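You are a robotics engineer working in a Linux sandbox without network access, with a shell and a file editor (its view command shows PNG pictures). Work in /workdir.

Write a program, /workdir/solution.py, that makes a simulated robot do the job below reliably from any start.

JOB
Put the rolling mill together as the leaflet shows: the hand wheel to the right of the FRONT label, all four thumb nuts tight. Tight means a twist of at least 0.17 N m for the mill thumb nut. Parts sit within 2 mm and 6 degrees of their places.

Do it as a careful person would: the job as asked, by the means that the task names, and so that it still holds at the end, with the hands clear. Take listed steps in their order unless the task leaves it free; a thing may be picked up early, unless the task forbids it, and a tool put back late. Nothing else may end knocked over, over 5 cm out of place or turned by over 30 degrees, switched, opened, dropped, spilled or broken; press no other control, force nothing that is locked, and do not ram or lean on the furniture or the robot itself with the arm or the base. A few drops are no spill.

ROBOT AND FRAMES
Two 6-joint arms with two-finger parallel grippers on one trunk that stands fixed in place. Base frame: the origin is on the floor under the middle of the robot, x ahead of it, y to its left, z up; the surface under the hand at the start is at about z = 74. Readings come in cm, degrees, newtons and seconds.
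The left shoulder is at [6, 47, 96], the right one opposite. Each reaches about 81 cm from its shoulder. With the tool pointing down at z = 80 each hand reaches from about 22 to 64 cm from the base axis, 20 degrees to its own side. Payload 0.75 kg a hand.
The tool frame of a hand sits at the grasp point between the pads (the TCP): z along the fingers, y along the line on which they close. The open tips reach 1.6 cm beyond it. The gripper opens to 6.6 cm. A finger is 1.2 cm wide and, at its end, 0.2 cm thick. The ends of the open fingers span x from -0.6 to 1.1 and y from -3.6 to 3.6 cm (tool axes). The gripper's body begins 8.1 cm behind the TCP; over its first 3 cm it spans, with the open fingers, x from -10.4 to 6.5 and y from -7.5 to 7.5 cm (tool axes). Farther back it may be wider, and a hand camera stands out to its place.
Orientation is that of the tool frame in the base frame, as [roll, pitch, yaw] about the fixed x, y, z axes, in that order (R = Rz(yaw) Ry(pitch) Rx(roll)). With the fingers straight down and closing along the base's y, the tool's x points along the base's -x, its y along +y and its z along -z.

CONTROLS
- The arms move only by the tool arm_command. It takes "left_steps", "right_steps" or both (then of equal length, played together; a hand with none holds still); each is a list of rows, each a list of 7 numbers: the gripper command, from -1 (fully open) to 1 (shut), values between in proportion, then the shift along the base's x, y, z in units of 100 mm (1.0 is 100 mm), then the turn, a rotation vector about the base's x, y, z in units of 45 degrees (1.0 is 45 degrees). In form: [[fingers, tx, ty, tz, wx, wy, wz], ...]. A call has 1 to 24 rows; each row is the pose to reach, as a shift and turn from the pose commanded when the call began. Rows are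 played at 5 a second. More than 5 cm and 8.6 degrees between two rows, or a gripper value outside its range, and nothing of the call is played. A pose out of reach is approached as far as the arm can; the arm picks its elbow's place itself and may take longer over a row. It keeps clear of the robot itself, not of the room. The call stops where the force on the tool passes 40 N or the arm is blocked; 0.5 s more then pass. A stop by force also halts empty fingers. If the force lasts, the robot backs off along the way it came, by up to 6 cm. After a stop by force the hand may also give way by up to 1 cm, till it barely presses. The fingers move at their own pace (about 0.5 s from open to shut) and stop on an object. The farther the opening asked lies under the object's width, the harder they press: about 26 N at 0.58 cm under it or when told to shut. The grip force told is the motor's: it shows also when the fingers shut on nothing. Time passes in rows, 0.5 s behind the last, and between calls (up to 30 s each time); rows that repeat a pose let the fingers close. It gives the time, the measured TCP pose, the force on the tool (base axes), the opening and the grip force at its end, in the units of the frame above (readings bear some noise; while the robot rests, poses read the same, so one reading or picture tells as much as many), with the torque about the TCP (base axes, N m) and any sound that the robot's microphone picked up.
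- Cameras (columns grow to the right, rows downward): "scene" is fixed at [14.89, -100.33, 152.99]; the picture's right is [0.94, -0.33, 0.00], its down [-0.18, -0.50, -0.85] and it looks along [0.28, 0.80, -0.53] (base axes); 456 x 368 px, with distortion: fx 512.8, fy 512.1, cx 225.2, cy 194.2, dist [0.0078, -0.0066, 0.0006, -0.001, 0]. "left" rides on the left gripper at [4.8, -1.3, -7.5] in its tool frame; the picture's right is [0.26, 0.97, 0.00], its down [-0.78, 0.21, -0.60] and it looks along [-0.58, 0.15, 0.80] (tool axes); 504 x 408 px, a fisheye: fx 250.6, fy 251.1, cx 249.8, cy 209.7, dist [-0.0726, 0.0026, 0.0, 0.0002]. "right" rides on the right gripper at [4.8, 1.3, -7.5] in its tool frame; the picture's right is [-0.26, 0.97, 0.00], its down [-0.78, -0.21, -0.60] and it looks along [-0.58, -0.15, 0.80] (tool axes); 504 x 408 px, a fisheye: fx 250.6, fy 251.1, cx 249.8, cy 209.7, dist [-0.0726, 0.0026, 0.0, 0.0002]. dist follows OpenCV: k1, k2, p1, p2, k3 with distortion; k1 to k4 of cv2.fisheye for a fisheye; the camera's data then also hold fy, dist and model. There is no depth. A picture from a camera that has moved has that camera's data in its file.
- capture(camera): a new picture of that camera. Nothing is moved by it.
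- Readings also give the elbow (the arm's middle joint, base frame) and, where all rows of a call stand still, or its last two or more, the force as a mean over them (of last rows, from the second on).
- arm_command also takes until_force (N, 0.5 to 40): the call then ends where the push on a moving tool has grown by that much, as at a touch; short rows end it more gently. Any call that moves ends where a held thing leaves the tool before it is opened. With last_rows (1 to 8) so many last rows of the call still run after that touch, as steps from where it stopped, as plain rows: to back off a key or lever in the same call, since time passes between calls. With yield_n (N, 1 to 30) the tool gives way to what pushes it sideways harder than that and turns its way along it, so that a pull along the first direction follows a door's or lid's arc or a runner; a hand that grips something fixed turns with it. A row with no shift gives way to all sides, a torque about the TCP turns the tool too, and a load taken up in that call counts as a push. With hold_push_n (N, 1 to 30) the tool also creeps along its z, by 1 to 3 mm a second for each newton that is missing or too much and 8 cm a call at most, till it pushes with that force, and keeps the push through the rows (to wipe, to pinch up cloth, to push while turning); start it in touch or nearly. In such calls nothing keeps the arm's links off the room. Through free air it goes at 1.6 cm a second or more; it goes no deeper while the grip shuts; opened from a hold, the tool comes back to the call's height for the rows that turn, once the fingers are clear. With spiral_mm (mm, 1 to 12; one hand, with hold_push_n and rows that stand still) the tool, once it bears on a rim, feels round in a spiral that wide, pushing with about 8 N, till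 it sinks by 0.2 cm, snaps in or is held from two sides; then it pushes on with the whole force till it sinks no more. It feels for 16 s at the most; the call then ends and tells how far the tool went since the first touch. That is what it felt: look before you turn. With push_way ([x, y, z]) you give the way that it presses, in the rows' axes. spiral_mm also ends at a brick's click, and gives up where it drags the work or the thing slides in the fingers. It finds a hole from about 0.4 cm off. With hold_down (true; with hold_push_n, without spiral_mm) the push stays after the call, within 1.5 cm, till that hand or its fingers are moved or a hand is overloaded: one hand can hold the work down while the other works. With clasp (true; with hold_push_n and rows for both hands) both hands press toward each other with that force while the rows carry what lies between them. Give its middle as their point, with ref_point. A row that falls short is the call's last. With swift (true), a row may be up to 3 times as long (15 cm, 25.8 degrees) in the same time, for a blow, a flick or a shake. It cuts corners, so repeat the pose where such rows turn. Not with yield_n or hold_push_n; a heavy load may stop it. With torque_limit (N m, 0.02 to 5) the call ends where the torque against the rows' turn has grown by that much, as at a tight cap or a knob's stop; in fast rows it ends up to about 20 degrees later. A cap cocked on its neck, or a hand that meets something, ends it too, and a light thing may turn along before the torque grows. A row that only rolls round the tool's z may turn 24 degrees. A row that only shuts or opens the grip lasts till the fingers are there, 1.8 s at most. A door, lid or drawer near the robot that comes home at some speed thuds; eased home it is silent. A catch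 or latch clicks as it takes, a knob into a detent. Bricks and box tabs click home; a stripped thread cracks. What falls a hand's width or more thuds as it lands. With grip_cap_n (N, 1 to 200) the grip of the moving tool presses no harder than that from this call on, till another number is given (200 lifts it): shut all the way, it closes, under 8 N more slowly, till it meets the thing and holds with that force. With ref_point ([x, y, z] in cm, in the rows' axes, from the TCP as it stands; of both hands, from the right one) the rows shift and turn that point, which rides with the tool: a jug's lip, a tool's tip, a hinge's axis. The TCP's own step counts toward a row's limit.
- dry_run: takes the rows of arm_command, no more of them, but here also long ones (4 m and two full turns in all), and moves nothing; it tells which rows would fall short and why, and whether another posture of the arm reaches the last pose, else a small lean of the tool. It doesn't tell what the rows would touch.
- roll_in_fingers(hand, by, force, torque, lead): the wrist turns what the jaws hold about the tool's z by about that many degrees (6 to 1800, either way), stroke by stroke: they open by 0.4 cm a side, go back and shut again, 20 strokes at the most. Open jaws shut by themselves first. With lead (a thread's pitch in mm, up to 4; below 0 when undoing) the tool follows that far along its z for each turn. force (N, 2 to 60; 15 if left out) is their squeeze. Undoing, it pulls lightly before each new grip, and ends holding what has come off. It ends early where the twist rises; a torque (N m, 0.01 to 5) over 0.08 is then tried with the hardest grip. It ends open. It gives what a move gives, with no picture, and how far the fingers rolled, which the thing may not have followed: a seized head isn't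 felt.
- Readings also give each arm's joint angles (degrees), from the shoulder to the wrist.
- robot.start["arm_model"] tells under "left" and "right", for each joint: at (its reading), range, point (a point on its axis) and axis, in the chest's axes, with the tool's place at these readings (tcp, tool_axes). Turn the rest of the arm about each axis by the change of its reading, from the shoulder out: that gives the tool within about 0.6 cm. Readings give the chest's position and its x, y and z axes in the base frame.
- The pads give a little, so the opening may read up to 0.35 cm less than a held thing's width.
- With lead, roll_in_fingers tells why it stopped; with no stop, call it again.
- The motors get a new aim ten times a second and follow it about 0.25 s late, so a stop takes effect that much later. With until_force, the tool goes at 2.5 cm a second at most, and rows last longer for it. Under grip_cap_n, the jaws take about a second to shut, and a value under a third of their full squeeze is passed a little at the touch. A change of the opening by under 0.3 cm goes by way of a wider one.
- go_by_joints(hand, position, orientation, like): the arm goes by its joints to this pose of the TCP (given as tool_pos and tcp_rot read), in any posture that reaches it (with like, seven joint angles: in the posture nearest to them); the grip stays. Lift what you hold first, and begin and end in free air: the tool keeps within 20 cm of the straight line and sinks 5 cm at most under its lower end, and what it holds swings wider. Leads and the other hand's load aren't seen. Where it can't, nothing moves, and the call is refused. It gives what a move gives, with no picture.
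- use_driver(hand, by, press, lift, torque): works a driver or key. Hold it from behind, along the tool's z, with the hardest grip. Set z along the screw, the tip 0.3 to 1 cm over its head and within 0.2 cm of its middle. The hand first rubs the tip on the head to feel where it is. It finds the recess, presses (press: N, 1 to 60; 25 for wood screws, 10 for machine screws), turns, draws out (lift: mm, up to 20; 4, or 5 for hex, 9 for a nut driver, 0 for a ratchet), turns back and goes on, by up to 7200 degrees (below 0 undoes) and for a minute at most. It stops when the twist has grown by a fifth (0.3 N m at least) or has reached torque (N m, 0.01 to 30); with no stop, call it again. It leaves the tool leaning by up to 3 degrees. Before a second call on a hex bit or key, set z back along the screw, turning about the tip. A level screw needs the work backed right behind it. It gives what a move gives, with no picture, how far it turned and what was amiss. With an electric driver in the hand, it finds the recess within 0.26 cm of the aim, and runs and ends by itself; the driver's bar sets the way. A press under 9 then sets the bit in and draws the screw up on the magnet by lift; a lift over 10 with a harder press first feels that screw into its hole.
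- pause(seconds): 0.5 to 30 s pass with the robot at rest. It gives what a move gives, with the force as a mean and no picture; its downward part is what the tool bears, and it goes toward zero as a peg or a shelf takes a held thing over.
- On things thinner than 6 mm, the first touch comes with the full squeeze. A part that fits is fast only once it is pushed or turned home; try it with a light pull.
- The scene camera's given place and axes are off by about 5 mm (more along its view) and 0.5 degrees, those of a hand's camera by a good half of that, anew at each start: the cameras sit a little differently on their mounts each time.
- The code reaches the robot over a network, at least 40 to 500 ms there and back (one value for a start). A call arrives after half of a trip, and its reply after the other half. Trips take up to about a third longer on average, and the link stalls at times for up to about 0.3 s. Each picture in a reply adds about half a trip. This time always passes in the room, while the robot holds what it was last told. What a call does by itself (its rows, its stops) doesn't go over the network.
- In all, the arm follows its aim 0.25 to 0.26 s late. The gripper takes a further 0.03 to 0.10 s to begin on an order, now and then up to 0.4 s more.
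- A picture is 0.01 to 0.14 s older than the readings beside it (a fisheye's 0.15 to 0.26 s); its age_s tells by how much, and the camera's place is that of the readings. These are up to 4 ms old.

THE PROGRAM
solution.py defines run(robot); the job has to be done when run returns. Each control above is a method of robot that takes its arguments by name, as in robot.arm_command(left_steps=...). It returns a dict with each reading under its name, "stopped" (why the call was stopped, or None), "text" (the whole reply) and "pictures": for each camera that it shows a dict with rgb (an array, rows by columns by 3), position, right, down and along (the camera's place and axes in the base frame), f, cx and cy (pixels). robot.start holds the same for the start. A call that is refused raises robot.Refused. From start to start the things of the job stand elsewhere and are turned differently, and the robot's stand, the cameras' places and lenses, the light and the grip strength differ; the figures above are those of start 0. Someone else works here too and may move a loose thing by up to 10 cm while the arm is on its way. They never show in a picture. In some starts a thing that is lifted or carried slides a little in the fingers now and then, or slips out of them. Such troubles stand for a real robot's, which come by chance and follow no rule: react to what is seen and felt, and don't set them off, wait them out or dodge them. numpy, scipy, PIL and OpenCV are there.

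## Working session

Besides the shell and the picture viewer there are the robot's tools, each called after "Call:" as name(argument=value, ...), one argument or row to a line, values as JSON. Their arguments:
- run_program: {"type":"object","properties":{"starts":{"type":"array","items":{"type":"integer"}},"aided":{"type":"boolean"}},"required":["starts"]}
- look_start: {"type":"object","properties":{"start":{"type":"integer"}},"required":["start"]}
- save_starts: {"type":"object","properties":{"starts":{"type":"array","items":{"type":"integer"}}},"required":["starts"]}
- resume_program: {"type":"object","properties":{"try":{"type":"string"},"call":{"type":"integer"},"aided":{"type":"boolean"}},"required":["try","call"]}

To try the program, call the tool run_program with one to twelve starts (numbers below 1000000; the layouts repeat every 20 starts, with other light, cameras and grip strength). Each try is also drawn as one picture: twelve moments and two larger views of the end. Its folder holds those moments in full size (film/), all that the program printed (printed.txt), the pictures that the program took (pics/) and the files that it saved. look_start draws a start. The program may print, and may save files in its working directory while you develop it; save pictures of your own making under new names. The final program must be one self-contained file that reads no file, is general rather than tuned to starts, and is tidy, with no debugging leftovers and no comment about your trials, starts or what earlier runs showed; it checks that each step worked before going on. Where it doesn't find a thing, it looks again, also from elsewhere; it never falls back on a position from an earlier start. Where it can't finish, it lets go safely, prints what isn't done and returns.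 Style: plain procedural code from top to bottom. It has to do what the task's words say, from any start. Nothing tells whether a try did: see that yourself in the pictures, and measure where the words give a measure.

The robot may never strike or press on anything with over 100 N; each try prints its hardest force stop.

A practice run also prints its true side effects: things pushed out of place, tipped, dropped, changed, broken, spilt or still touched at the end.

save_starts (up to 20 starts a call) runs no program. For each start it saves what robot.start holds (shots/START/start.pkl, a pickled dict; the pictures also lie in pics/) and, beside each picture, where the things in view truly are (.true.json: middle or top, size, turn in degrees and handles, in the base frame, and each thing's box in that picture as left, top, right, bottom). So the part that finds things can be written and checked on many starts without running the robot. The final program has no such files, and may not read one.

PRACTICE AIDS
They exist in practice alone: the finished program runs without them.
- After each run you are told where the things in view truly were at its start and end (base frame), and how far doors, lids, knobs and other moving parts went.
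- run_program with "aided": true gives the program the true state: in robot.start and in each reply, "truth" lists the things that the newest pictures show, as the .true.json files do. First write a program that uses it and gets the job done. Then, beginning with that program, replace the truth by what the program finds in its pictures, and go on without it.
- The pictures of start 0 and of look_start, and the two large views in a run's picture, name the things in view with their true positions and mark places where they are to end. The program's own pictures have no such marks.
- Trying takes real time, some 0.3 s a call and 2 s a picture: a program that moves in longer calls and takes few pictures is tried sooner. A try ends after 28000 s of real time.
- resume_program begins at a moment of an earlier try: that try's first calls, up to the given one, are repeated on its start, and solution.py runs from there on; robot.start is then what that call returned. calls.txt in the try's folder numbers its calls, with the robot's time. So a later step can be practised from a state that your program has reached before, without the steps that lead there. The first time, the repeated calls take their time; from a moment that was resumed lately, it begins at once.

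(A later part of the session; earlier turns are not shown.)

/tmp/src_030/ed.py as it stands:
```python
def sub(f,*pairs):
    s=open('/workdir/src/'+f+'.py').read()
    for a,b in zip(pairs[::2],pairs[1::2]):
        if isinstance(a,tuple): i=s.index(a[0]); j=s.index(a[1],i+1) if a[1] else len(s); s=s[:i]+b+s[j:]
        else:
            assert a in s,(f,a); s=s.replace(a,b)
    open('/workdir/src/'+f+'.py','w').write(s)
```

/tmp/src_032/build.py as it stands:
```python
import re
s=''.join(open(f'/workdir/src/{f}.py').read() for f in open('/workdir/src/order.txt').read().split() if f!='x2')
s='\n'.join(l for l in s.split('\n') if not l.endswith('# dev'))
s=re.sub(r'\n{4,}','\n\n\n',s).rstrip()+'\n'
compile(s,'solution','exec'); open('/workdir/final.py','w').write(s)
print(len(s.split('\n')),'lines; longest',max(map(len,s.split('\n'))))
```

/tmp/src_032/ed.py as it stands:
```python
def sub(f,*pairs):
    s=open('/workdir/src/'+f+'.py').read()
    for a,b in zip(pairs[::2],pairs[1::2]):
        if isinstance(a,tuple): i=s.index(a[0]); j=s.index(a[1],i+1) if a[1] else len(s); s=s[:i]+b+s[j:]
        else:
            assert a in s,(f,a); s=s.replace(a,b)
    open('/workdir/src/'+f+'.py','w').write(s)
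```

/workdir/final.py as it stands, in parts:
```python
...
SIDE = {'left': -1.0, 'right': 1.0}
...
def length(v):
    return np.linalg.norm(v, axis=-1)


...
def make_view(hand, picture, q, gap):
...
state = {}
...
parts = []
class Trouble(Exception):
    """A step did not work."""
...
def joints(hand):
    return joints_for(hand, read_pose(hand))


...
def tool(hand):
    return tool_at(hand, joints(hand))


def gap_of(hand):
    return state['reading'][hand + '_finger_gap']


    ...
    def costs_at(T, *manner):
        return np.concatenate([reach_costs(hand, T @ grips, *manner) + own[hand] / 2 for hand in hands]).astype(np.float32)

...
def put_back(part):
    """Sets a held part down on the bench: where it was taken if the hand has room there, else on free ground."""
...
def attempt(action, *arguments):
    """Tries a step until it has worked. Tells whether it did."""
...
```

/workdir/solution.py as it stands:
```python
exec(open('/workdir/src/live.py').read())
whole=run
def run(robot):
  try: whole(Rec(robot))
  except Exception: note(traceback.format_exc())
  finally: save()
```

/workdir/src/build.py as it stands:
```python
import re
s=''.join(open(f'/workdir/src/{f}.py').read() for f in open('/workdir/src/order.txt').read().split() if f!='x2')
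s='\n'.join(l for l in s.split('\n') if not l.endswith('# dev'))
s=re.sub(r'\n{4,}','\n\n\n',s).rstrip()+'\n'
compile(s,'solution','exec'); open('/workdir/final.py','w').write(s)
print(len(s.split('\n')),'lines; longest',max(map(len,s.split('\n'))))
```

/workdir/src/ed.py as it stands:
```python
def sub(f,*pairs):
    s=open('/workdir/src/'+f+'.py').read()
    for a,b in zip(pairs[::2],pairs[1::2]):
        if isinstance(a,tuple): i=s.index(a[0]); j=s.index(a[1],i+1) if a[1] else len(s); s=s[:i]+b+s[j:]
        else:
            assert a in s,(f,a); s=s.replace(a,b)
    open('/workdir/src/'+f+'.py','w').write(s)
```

```bash
cd /workdir/src; grep -v '# dev' pa_steps.py
```

```text
# ---------------------------------------------------------------- picking up and setting down

WEIGHTS = {'wheel': 5.0, 'roller': 3.7, 'yoke': 4.7, 'double': 1.3, 'cap': 0.8, 'bronze': 0.6, 'nut': 0.2, 'gear': 0.9,
           'handle': 1.1}


def level_slack(T, across, height, tilt, spin):
    """The covariance, in a part's own axes, of errors that are given in the room's axes."""
    R = np.kron(np.eye(2), T[:3, :3])
    return R.T @ slack_of((across, across, height), (tilt, tilt, spin)) @ R


def backed_off(T, distance):
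    """A tool pose moved up along the faces of its fingers."""
    return pose(distance * unit(Z - T[2, 1] * T[:3, 1])) @ T


def held_pose(part):
    return tool(part['hand']) @ part['held']


def lose(part, why):
    """Gives a part up for lost, so that it will be looked for."""
    if part['hand']:
        part['pose'] = held_pose(part)
        arms[part['hand']].update(load=None, force=0 * Z)
    state['last seen'][part['kind']] = part['pose']
    forget(part)
    raise Trouble(f'the {part["kind"]} {why}')


def see_held(part, view, radius):
    """Finds how a part sits in the fingers. Tells how well it is seen."""
    guess = held_pose(part)
    tips = inv(part['held']) @ pose(TIPS)
    carry = np.kron(np.eye(2), tips[:3, :3])
    carry[:3, 3:] = np.cross(tips[:3, 3], tips[:3, :3].T).T
    slack = carry @ slack_of((0.05 + 0.3 * radius, 0.08, 0.05 + 0.2 * radius), (1.5, 2 + 6 * radius, 2 + 3 * radius)) @ carry.T
    found = locate(view, part['kind'], guess, slack, radius, neighbours(guess[:3, 3], part))
    part.update(pose=found['pose'], held=inv(tool(part['hand'])) @ found['pose'])
    return found['score']


def reach_for(hand, T, width):
    set_gap(hand, width + PLAY)
    slide(hand, backed_off(T, 0.25))
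    settle(hand, T, TIPS, 0.1, 0.13)


def see_lying(part, view):
    """Corrects the pose of a loose part by a near view, and makes sure that it lies on the side that it seemed to."""
    kind, spot = part['kind'], part['pose'][:3, 3]
    found = locate(view, kind, part['pose'], level_slack(part['pose'], 0.5, 0.15, 2, 5), 1.0, neighbours(spot, part))
    if found['score'] < 0.22:
        lose(part, 'is not where it was')
    if kind in FALLS and found['score'] < 0.6:
        score, T = identify([view], kind, spot, part)
        if score > max(found['score'] + 0.1, 0.45):
            part['pose'] = grounded(kind, T)
            raise Trouble(f'the {kind} does not lie as it seemed to')
    part.update(pose=found['pose'], taken=found['pose'])


def pick(part, hand, grip, width):
    park(OTHER[hand])
    arms[hand]['gap'], state['grip'] = OPEN, (part['kind'], hand, grip)
    travel(hand, backed_off(part['pose'] @ grip, 4.5))
    see_lying(part, look(hand))
    reach_for(hand, part['pose'] @ grip, width)
    set_gap(hand, 0)
    if not 0.55 * width < gap_of(hand) < width + 0.7:
        set_gap(hand, width + PLAY)
        lose(part, 'was missed')
    part.update(hand=hand, width=width, held=inv(tool(hand)) @ part['pose'])
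    part['held'][1, 3] = inv(grip)[1, 3]
    arms[hand].update(load=part, force=WEIGHTS[part['kind']] * Z)
    slide(hand, raised(tool(hand), 3))
    before, leeway = held_pose(part), 0.04 * max(state['tries'] - 1, 0)
    if see_held(part, look(hand), 0.5) < 0.2 - leeway or (before - part['pose'])[2, 3] > 0.25 + leeway:
        raise Trouble(f'the {part["kind"]} sits badly in the fingers')


def let_go(part, play, distance):
    hand = part['hand']
    part['hand'] = None
    arms[hand].update(load=None, force=0 * Z)
    set_gap(hand, gap_of(hand) + play)
    slide(hand, backed_off(tool(hand), distance))


def set_down(part, T):
    """Sets a held part down at T. If something is in the way there, that spot stays barred."""
    hand = part['hand']
    state['barred'].append(T[:2, 3])
    travel(hand, raised(T, 1.6) @ inv(part['held']))
    slide(hand, raised(T, 0.6) @ inv(part['held']))
    if (held_pose(part) - T)[2, 3] > 1.6 and T is not part['taken']:
        raise Trouble(f'the {part["kind"]} cannot be set down there')
    state['barred'].pop()
    for height in (-0.1, -0.45):
        if (held_pose(part) - T)[2, 3] > 0.25:
            slide(hand, raised(T, height) @ inv(part['held']), 0.6, free=False)
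    righted = turn_onto(T[:3, 2], Z) if tilt_of(T) < RIGHTING.get(part['kind'], 0) * DEG + 0.01 else np.eye(3)
    part['pose'] = T if T is part['taken'] else lying(part['kind'], held_pose(part)[:3, 3], righted @ T[:3, :3])
    let_go(part, PLAY, 4.5)


def put_back(part):
    """Sets a held part down on the bench: where it was taken if the hand has room there, else on free ground."""
    hand, points, part['pose'] = part['hand'], obstacles(), part['taken']
    rests = [(part['taken'], -REGRIP_COST if part['taken'][2, 3] < BOARD + 3.6 else np.inf)]
    if is_small(part):
        rests += rests_for(part, lyings(part), state['work'])
    tools = np.array([T @ inv(part['held']) for T, _ in rests])
    costs = reach_costs(hand, tools, 35) + [cost for _, cost in rests]
    roomy = (k for k in np.argsort(costs) if costs[k] < np.inf and clearance(tools[k], gap_of(hand) + PLAY, points)[0] > 0.3)
    set_down(part, rests[next(roomy, 0)][0])


# ---------------------------------------------------------------- putting parts into the mill

def move_mill(T):
    state['work'] = T
    for part in parts:
        if part['seat'] is not None:
            part['pose'] = T @ part['seat']


def shape_mill():
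    """Makes one shape of all that is built so far."""
    built = [part for part in parts if part['seat'] is not None]
    SHAPES['mill'] = {'edges': np.vstack([moved(part['seat'], SHAPES[part['kind']]['edges']) for part in built
                                          if part['kind'] not in BLOCKS + ROLLERS]),
                      'faces': [f for part in built for f in faces_in(part['seat'], SHAPES[part['kind']]['faces'])],
                      'corners': SHAPES['frame']['corners']}


def see_mill(view, radius=0.0):
    """Corrects the pose of the mill by a view."""
    shape_mill()
    others = [part for part in neighbours(state['work'][:3, 3]) if part['seat'] is None]
    found = locate(view, 'mill', state['work'], slack_of(0.3 + radius / 2, (0.4, 0.4, 1 + 3 * radius)), radius, others)
    if found['score'] < (0.22 if found['count'] > 150 else 0.15):
        raise Trouble('the mill is not where it was')
    move_mill(found['pose'])


def spot_mill(views):
    """The score and the pose of the mill in views, which may have been shifted and turned."""
    shape_mill()
    level = pose((*state['work'][:2, 3], BOARD), turn(Z * heading(state['work'][:, 0])))
    camera = camera_of(views[0])
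    for span in (0, 4, 12):
        tries = [match(views[0], SHAPES['mill'], inv(camera) @ level @ pose((x, y, 0), turn(Z * yaw * DEG)), 3)
                 for x, y in itertools.product(range(-span, span + 1, 4), repeat=2) for yaw in range(-42, 43, 7)]
        tries = [locate(views[0], 'mill', raised(camera @ seen, BOARD - (camera @ seen)[2, 3]), slack_of(1.0, (1, 1, 5)), 1.5)
                 for _, seen in sorted(tries, key=lambda t: -t[0])[:3 + span]]
        score, T = refine_over(views, 'mill', max(tries, key=lambda t: t['score'])['pose'], slack_of(0.3, 1), ())
        if score > 0.28:
            break
    return score, T


def find_mill():
    top = state['work'][:3, 3] + (9 + state['troubles'] % 3) * Z
    views = [look_at(top, 9)]
    score, T = spot_mill(views + [look_at(top, 8, views)])
    if score < 0.2:
        raise Trouble('the mill was not found')
    move_mill(T)


def off_seat(part, seat):
    """How far a held part is from its seat, in the mill's axes."""
    return (inv(state['work']) @ held_pose(part) - seat)[:3, 3]


def over_seat(part, seat, height):
    """The tool pose that holds a part at a height over its seat."""
    return state['work'] @ raised(seat, height) @ inv(part['held'])


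def foot_of(part, seat):
    """The point of a held part that goes in first, in the tool frame."""
    return apply(part['held'], seat[2, :3] * (SHAPES[part['kind']]['corners'] @ seat[2, :3]).min())


def check_hold(part, seat, height):
    """Makes sure that the hand has room at the seat and reaches a height over it, as the part now sits in the fingers."""
    hand, tools = part['hand'], np.array([over_seat(part, seat, 0), over_seat(part, seat, height)])
    if clearance(tools[0], gap_of(hand), obstacles())[0] < -0.15 or not within_limits(joints_at(hand, tools), -3.5).all():
        raise Trouble(f'the {part["kind"]} has shifted in the fingers')


def line_up(part, seat, height):
    """Brings a held part to a height over its seat, by sight."""
    hand = part['hand']
    for tries in range(4):
        view = look(hand)
        see_held(part, view, 0.0 if tries else 0.4)
        see_mill(view, 0.0 if tries else 0.6)
        check_hold(part, seat, height)
        if np.all(abs(off_seat(part, seat) - (height + 0.45) * Z) < (0.3, 0.3, 0.45)):
            break
        slide(hand, over_seat(part, seat, height + 0.45))
    lower(part, seat, height)
    settle(hand, over_seat(part, seat, height), foot_of(part, seat), 0.035, 0.17)


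def lower(part, seat, height):
    """Aims a held part at a height over its seat. Tells how far it stays above that."""
    hand, T = part['hand'], over_seat(part, seat, height)
    q = joints_at(hand, T)
    if abs(q[0] - joints(hand)[0]) < 0.25 * DEG:
        q[0] = joints(hand)[0]
    follow(hand, [trimmed(hand, q, T, foot_of(part, seat))[0]], 0.7, free=False)
    return off_seat(part, seat)[2] - height


def feel(part, seat, radius):
    """Rubs a held part round in a widening spiral, by the wrist, so that it finds its way in."""
    hand, q, foot = part['hand'], joints(part['hand']), foot_of(part, seat)
    middle, aims = over_seat(part, seat, off_seat(part, seat)[2]), []
    pivot, wiggle = pose(apply(middle, foot)), (5.5 if part['kind'] == 'handle' else 1.5) * DEG
    for share in [*np.linspace(0, 1, 23), 0]:
        angle = 6 * np.pi * share
        sway = pose(radius * share ** 0.7 * turn(Z * angle)[0], turn(Z * wiggle * np.sin(1.4 * angle)))
        wrist = aim_for(hand, trimmed(hand, q, pivot @ sway @ inv(pivot) @ middle, foot)[0])
        aims.append(np.r_[arms[hand]['aim'][:3], wrist[3:]])
    play(hand, aims)


def sink(part, seat, heights, radius):
    """Lowers a held part through heights, feeling for the way where it is held up. Tells whether it got there."""
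    for height in heights:
        for more in (0, 0.2):
            if lower(part, seat, height - more) < 0.33 + more:
                break
            feel(part, seat, radius + more)
            if off_seat(part, seat)[2] - height < 0.25:
                break
        else:
            return False
    return True


def press_home(part, seat):
    """Presses a held part onto its seat. Tells whether it is seen to be there."""
    if lower(part, seat, -0.3) > 0.42:
        feel(part, seat, 0.2)
    view = look(part['hand'])
    see_held(part, view, 0.0)
    see_mill(view)
    return np.all(abs(off_seat(part, seat)) < ((0.3, 0.3, 0.25) if part['kind'] == 'nut' else (0.3, 0.5, 0.4)))


def insert(part, seat, gates):
    """Puts a held part on its seat. gates are the heights over it at which it may catch."""
    hand = part['hand']
    travel(hand, over_seat(part, seat, gates[0] + 1.6))
    for radius in (0.2, 0.3) * 2:
        for gate, next_gate in zip(gates, gates[1:] + (-0.2,)):
            if gate == gates[0] or part['kind'] in ROLLERS:
                line_up(part, seat, gate + 0.3)
            count = int((gate - next_gate - 0.8) / 1.5 + 1.8)
            if not sink(part, seat, np.linspace(gate - 0.5, next_gate + 0.35, count), radius):
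                break
        else:
            if press_home(part, seat):
                part.update(seat=seat, pose=state['work'] @ seat)
                let_go(part, LET_GO, max(gates[0], 3))
                return
        slide(hand, over_seat(part, seat, gates[0] + 0.9), 1.2, free=False)
        regain_aim(hand)
    raise Trouble(f'the {part["kind"]} does not go in')


def sits_on(kind, T, seat):
    """Whether a part at T is on a seat. A nut may be screwed down from there, and teeth have to stand so that they mesh."""
    actual = inv(state['work']) @ T
    shift, angles = (actual - seat)[:3, 3], turn_of((actual @ inv(seat))[:3, :3]) / DEG
    return (np.all(abs(shift + np.clip(-shift[2], 0, THREAD if kind == 'nut' else 0.3) * Z) < 0.35)
            and np.all(abs(angles) < (13, 13, 4.5 if kind in ('gear', 'handle') else 13)))


def note_seat(part, seat):
    """Takes a part for built in, as it is seen to sit on a seat."""
    actual = inv(state['work']) @ part['pose']
    shift = np.clip((actual - seat)[:3, 3], (-0.07, -0.07, -THREAD * (part['kind'] == 'nut')), (0.07, 0.07, 0))
    part['seat'] = pose(seat[:3, 3] + shift, turn(turn_of((actual @ inv(seat))[:3, :3]) * Z) @ seat[:3, :3])
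    move_mill(state['work'])


def check_seated(part, hand, seat, gates):
    """Looks whether a part sits on its seat and not higher up."""
    set_gap(hand, OPEN if part['kind'] not in ROLLERS else 4.5)
    view = look(hand)
    see_mill(view, 0.4)
    heights = (0, *gates, -THREAD / 2, -THREAD) if part['kind'] == 'nut' else (0, *gates)
    tries = [(locate(view, part['kind'], state['work'] @ raised(seat, height), slack_of(0.15, 3), 0,
                     neighbours(part['pose'][:3, 3], part)), height) for height in heights]
    found = max(tries, key=lambda t: t[0]['score'] - 0.05 * (t[1] > 0))[0]
    if found['score'] < 0.24:
        lose(part, 'is not seen on its seat')
    part['pose'] = found['pose']
    if not sits_on(part['kind'], part['pose'], seat):
        lose(part, 'does not sit right')
    note_seat(part, seat)


def seated_at(kind, seat):
    return next((part for part in parts if part['kind'] == kind and part['seat'] is not None
                 and length((part['seat'] - seat)[:3, 3]) < 1), None)


def loose(kind, seat):
    """The loose part of a kind that lies nearest to a seat."""
    if missing(kind):
        raise Trouble(f'a {kind} was not found')
    return min((part for part in parts if part['kind'] == kind and part['seat'] is None),
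               key=lambda part: length((part['pose'] - state['work'] @ seat)[:3, 3]))


def clear_ground(ground, mill, spared=None):
    """Sets aside the small parts that lie on some ground or too near the mill's next place. Tells whether there were any."""
    state['lane'] = ground
    in_the_way = [part for part in parts if is_small(part) and part is not spared
                  and (cKDTree(ground).query(footprint(part['kind'], part['pose']))[0].min() < 1.1
                       or mill is not state['work'] and hemmed_in(part, mill))]
    for part in in_the_way:
        seats = next(seats for kind, seats, _ in STEPS if kind == part['kind'])
        hand, grip, width, goal, _ = plan(part, seats, mill, aside=True)
        pick(part, hand, grip, width)
        set_down(part, goal)
    state['lane'] = ground[:0]
    return bool(in_the_way)


def mount(kind, seats, gates):
    if seated_at(kind, seats[0]):
        return
    part = loose(kind, seats[0])
    for seat in seats:
        if sits_on(kind, part['pose'], seat):
            return note_seat(part, seat)
    for _ in range(7):
        hand, grip, width, goal, seat = plan(part, seats, state['work'])
        if seat is not None:
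            pick(part, hand, grip, width)
            insert(part, seat, gates)
            return check_seated(part, hand, seat, gates)
        if not clear_ground(footprint(kind, goal), state['work'], part):
            pick(part, hand, grip, width)
            set_down(part, goal)
    raise Trouble(f'the {kind} cannot be brought to the mill')


def mesh(kind, seats, gates):
    """Mounts the handle. If that has failed before, the gears are looked at first, as they may have turned."""
    for _, gear_seats, gear_gates in STEPS[-3:-1]:
        mount('gear', gear_seats, gear_gates)
        if state['tries']:
            gear = seated_at('gear', gear_seats[0])
            check_seated(gear, look_at(gear['pose'][:3, 3], 3)['hand'], gear_seats[0], gear_gates)
    mount(kind, seats, gates)


# ---------------------------------------------------------------- tightening the nuts

NUT_POINT = np.array([0.35, 0.0, 1.48])
# Twists in N m: that which tells that a nut is down, that with which it is tightened, and the least that it must bear.
SNUG, FIRM, TIGHT = 0.12, 0.28, 0.19


def rolled(hand, nut, roll):
    """The upright tool pose with the fingertips round a nut, well clear of the yoke, and the last joint at a roll."""
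    x, y, z = nut['seat'][:3, 3]
    T = state['work'] @ pose((x, y, max(z - 0.1, 12.22)), turn(np.pi * Y))
    ahead = (roll - joints_at(hand, T)[5] + np.pi) % (2 * np.pi) - np.pi
    return T @ spun(Z * SIDE[hand] * ahead) @ pose(-NUT_POINT)


def roll_to(hand, nut, roll, pace, **options):
    """Rolls the fingers round a nut, while the rest of the wrist keeps them centred on it."""
    q, start, aims = joints(hand), arms[hand]['aim'][5], []
    for angle in np.linspace(start, roll, int(abs(roll - start) / pace) + 2)[1:]:
        aims.append([*aim_for(hand, trimmed(hand, np.r_[q[:5], angle], rolled(hand, nut, angle), NUT_POINT)[0])[:5], angle])
    play(hand, aims, swift=pace > 8 * DEG, **options)


def twist(hand, nut, start, by, limit):
    """Grips a nut at a roll and turns it on, both in degrees. Tells whether its twist rose to the limit."""
    first, last = SIDE[hand] * DEG * np.array([start, start + by])
    roll_to(hand, nut, first, 23.8 * DEG)
    settle(hand, rolled(hand, nut, first), NUT_POINT, 0.1, 0.17)
    set_gap(hand, 0)
    if not 1.9 < gap_of(hand) < 2.7:
        set_gap(hand, 3.6)
        raise Trouble('a nut was missed')
    roll_to(hand, nut, last, by / 13.9 * DEG, torque_limit=limit)
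    met = 'torque' in (state['reading']['stopped'] or '')
    set_gap(hand, 3.6)
    nut['seat'] = raised(nut['seat'], -min(PITCH * by / 360, nut['seat'][2, 3] + THREAD - STUD_TOP))
    if not arms[hand]['sure']:
        regain_aim(hand)
        slide(hand, rolled(hand, nut, joints(hand)[5]), free=False)
    return met


def tighten(kind, seats, gates):
    mount(kind, seats, gates)
    nut = seated_at(kind, seats[0])
    hand = nearer_hand(nut['pose'][:3, 3])
    park(OTHER[hand])
    travel(hand, raised(rolled(hand, nut, -165 * DEG * SIDE[hand]), 3))
    check_seated(nut, hand, seats[0], gates)
    set_gap(hand, 3.6)
    slide(hand, raised(rolled(hand, nut, -165 * DEG * SIDE[hand]), 0.2))
    for stroke in range(16):
        if twist(hand, nut, -165, 330, SNUG) and (twist(hand, nut, 7 * stroke - 160, 50, FIRM)
                                                  or twist(hand, nut, 7 * stroke - 150, 40, TIGHT)):
            break
    else:
        raise Trouble('a nut does not come tight')
    slide(hand, raised(tool(hand), 3))
    check_seated(nut, hand, seats[0], gates)
    if nut['seat'][2, 3] > STUD_TOP - THREAD / 2:
        raise Trouble('a nut is not down on the yoke')
```

```bash
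cd /workdir/src; python3 - <<'E'
from ed import sub
sub('p7_sight', """def look(hand):
    view = make_view(hand, state['robot'].capture(camera=hand)['pictures'][hand], joints(hand), gap_of(hand))
""", """MOST_PICTURES = 395


def picture_from(hand):
    if state['pictures'] == MOST_PICTURES:
        raise Trouble('the pictures are used up')
    state['pictures'] += 1
    return state['robot'].capture(camera=hand)['pictures'][hand]


def look(hand):
    view = make_view(hand, picture_from(hand), joints(hand), gap_of(hand))
""")
sub('p8_find', "shots.append((state['robot'].capture(camera=hand)['pictures'][hand], gap_of(hand)))", "shots.append((picture_from(hand), gap_of(hand)))")
sub('p9_plan', """    costs = np.array([costs_at(places[0], easy_lean)] + [np.where(np.tile(exact, 2), costs_at(T, 16, rise), np.inf) for T in places[1:]])
""", """    costs = np.array([costs_at(places[0], easy_lean)]
                     + [np.where(np.tile(exact, 2), costs_at(T, 16, rise), np.inf) for T in places[1:]])
""")
sub('pb_run', '''def recover():
    """Brings both hands into free air, empty. Finds the mill again if they were at it, and looks for lost parts."""
    at_mill = bool(parts) and any(length((tool(hand) - state['work'])[:2, 3]) < 16 for hand in SIDE)
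    state['astray'] = state['astray'] or at_mill
    state['lane'] = state['lane'][:0]
''', '''def free_hands():
    """Brings both hands into free air, empty."""
    state['lane'] = state['lane'][:0]
''', """            put_back(arm['load'])
    if state['astray']:
""", '''            put_back(arm['load'])


def recover():
    """Frees the hands, finds the mill again if they were at it, and looks for lost parts."""
    at_mill = bool(parts) and any(length((tool(hand) - state['work'])[:2, 3]) < 16 for hand in SIDE)
    state['astray'] = state['astray'] or at_mill
    free_hands()
    if state['astray']:
''', """            print(f'Trying again, because {trouble}.')
""", """            print(f'Setback: {trouble}.')
            if state['pictures'] == MOST_PICTURES:
                break
""", "'troubles': 0, 'astray': False,", "'troubles': 0, 'pictures': 0, 'astray': False,", "attempt(recover)", "attempt(free_hands)")
E
python3 build.py; wc ../final.py; awk 'length>135' ../final.py; python3 -m pyflakes ../final.py 2>&1 | head; sed -n 1,40p ../final.py; tail -62 ../final.py; grep -n "#" ../final.py | grep -v -- "-----"
```

```text
2176 lines; longest 135
  2175  14061 104214 ../final.py
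python3.13: No module named pyflakes
"""Assembles the rolling mill. Lengths are in cm, angles in radians unless named otherwise.

A pose is a 4 x 4 matrix. The mill's own frame has its origin under the middle of the base plate,
x from the FRONT label to the back and y along the rollers, away from the hand wheel.
"""
import functools
import itertools

import cv2
import numpy as np
from scipy.ndimage import uniform_filter1d
from scipy.optimize import least_squares, minimize
from scipy.spatial import ConvexHull, cKDTree
from scipy.spatial.transform import Rotation

# ---------------------------------------------------------------- geometry and kinematics

DEG = np.pi / 180
X, Y, Z = np.eye(3)
SIDE = {'left': -1.0, 'right': 1.0}
OTHER = {'left': 'right', 'right': 'left'}
SHOULDER = {'left': np.array([6.0, 47.0, 96.0]), 'right': np.array([6.0, -47.0, 96.0])}
UPPER_ARM, FOREARM, HAND, CRANK = 30.58, 29.98, 19.98, 11.31 * DEG
JOINT_LOW = np.array([-100, -60, 28, -110, 14, -160]) * DEG
JOINT_HIGH = np.array([100, 70, 150, 110, 118, 160]) * DEG
AIM_LOW = np.array([-170, -100, 18, -170, 6, -172]) * DEG
AIM_HIGH = np.array([170, 69.5, 170, 170, 124, 172]) * DEG


def unit(v):
    return v / (np.linalg.norm(v, axis=-1, keepdims=True) + 1e-12)


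def length(v):
    return np.linalg.norm(v, axis=-1)


def turn(w):
    """Rotation matrix of a rotation vector."""
    return cv2.Rodrigues(np.array(w, float))[0]
        lose_aim(hand)
        if arm['load']:
            put_back(arm['load'])


def recover():
    """Frees the hands, finds the mill again if they were at it, and looks for lost parts."""
    at_mill = bool(parts) and any(length((tool(hand) - state['work'])[:2, 3]) < 16 for hand in SIDE)
    state['astray'] = state['astray'] or at_mill
    free_hands()
    if state['astray']:
        find_mill()
        state['astray'] = False
    for kind in filter(missing, list(state['last seen'])):
        search_near(kind)
    search_bench()


def attempt(action, *arguments):
    """Tries a step until it has worked. Tells whether it did."""
    state['failed'] = []
    for tries in range(9):
        state.update(tries=tries, grip=None)
        try:
            if tries:
                recover()
            action(*arguments)
            return True
        except (Trouble, state['robot'].Refused) as trouble:
            state['troubles'] += 1
            state['failed'] += [state['grip']] if state['grip'] else []
            print(f'Setback: {trouble}.')
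            if state['pictures'] == MOST_PICTURES:
                break
    return False


def begin(robot):
    state.update({'robot': robot, 'reading': robot.start, 'troubles': 0, 'pictures': 0, 'astray': False,
                  'last seen': {}, 'lane': np.zeros((0, 2)), 'barred': []})
    for hand in SIDE:
        arms[hand] = {'error': np.zeros(9), 'lags': FIRST_LAGS, 'gap': OPEN, 'load': None, 'force': 0 * Z,
                      'tint': BOARD_TINT}
        lose_aim(hand)
        regain_aim(hand)


def run(robot):
    begin(robot)
    mounts = [(f'mounting a {step[0]}', mount, *step) for step in STEPS]
    nuts = [('tightening a nut', tighten, *STEPS[k]) for k in (9, 12, 10, 11)]
    jobs = [('finding the parts', survey), ('drawing the frame near', fetch_mill), *mounts[:-3], *nuts, *mounts[-3:-1],
            ('mounting the handle', mesh, *STEPS[-1]), ('putting the mill back', return_mill)]
    for k, (_, *job) in enumerate(jobs):
        if not attempt(*job):
            print('Not done: ' + ', '.join(name for name, *_ in jobs[k:]) + '.')
            attempt(free_hands)
            break
    else:
        print('The mill is assembled.')
    for hand in SIDE:
        attempt(park, hand)
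149:# A shape is a table of edge samples and a list of convex solids, each given by its corners.
150:# Columns of a sample: core point, tangent, the two face normals, rounding radius, paint.
353:# A view is a picture with its slopes, and with the hand's joint angles at the time.
619:# Joint angles are those of the motors. Poses are true ones, with each arm's own errors taken out.
620:# A joint comes to rest off its aim by a lag, which depends on the way it last went and is learnt on the go.
970:# For each kind: its telltale paint, the height over the table and the spread at which that shows, and where on it.
975:# The turn about its upright axis, in degrees, after which a part looks the same again.
980:# The turns, in degrees, after which a part that falls over comes to rest.
1237:# Tool position, lean and spin of the left hand for the views of the bench. The right hand mirrors them.
1318:# A grip is the pose of the tool in a part's own axes. Where no one grip suits both the place where a part lies
1319:# and its seat, the part is set down on the way and gripped anew, by either hand.
1323:# The tilts, in degrees, from which parts surely drop back onto their feet.
1564:# The steps of the leaflet: the part, the poses in the mill that are all the same to it, and the heights over them
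1565:# at which it may catch on the mill. A nut's seat here is where its thread takes.
1947:# Twists in N m: that which tells that a nut is down, that with which it is tightened, and the least that it must bear.
2008:# The hand slides the mill by a front post. It pushes in strokes, swinging about its fingertips with the elbow at
2009:# rest, because the elbow's friction would add to the force that the robot reads and stop it.
```

```bash
cd /workdir; cp final.py solution.py; cp final.py versions/v048.py; python3 -c "import solution; print('ok')"
```

```text
ok
```

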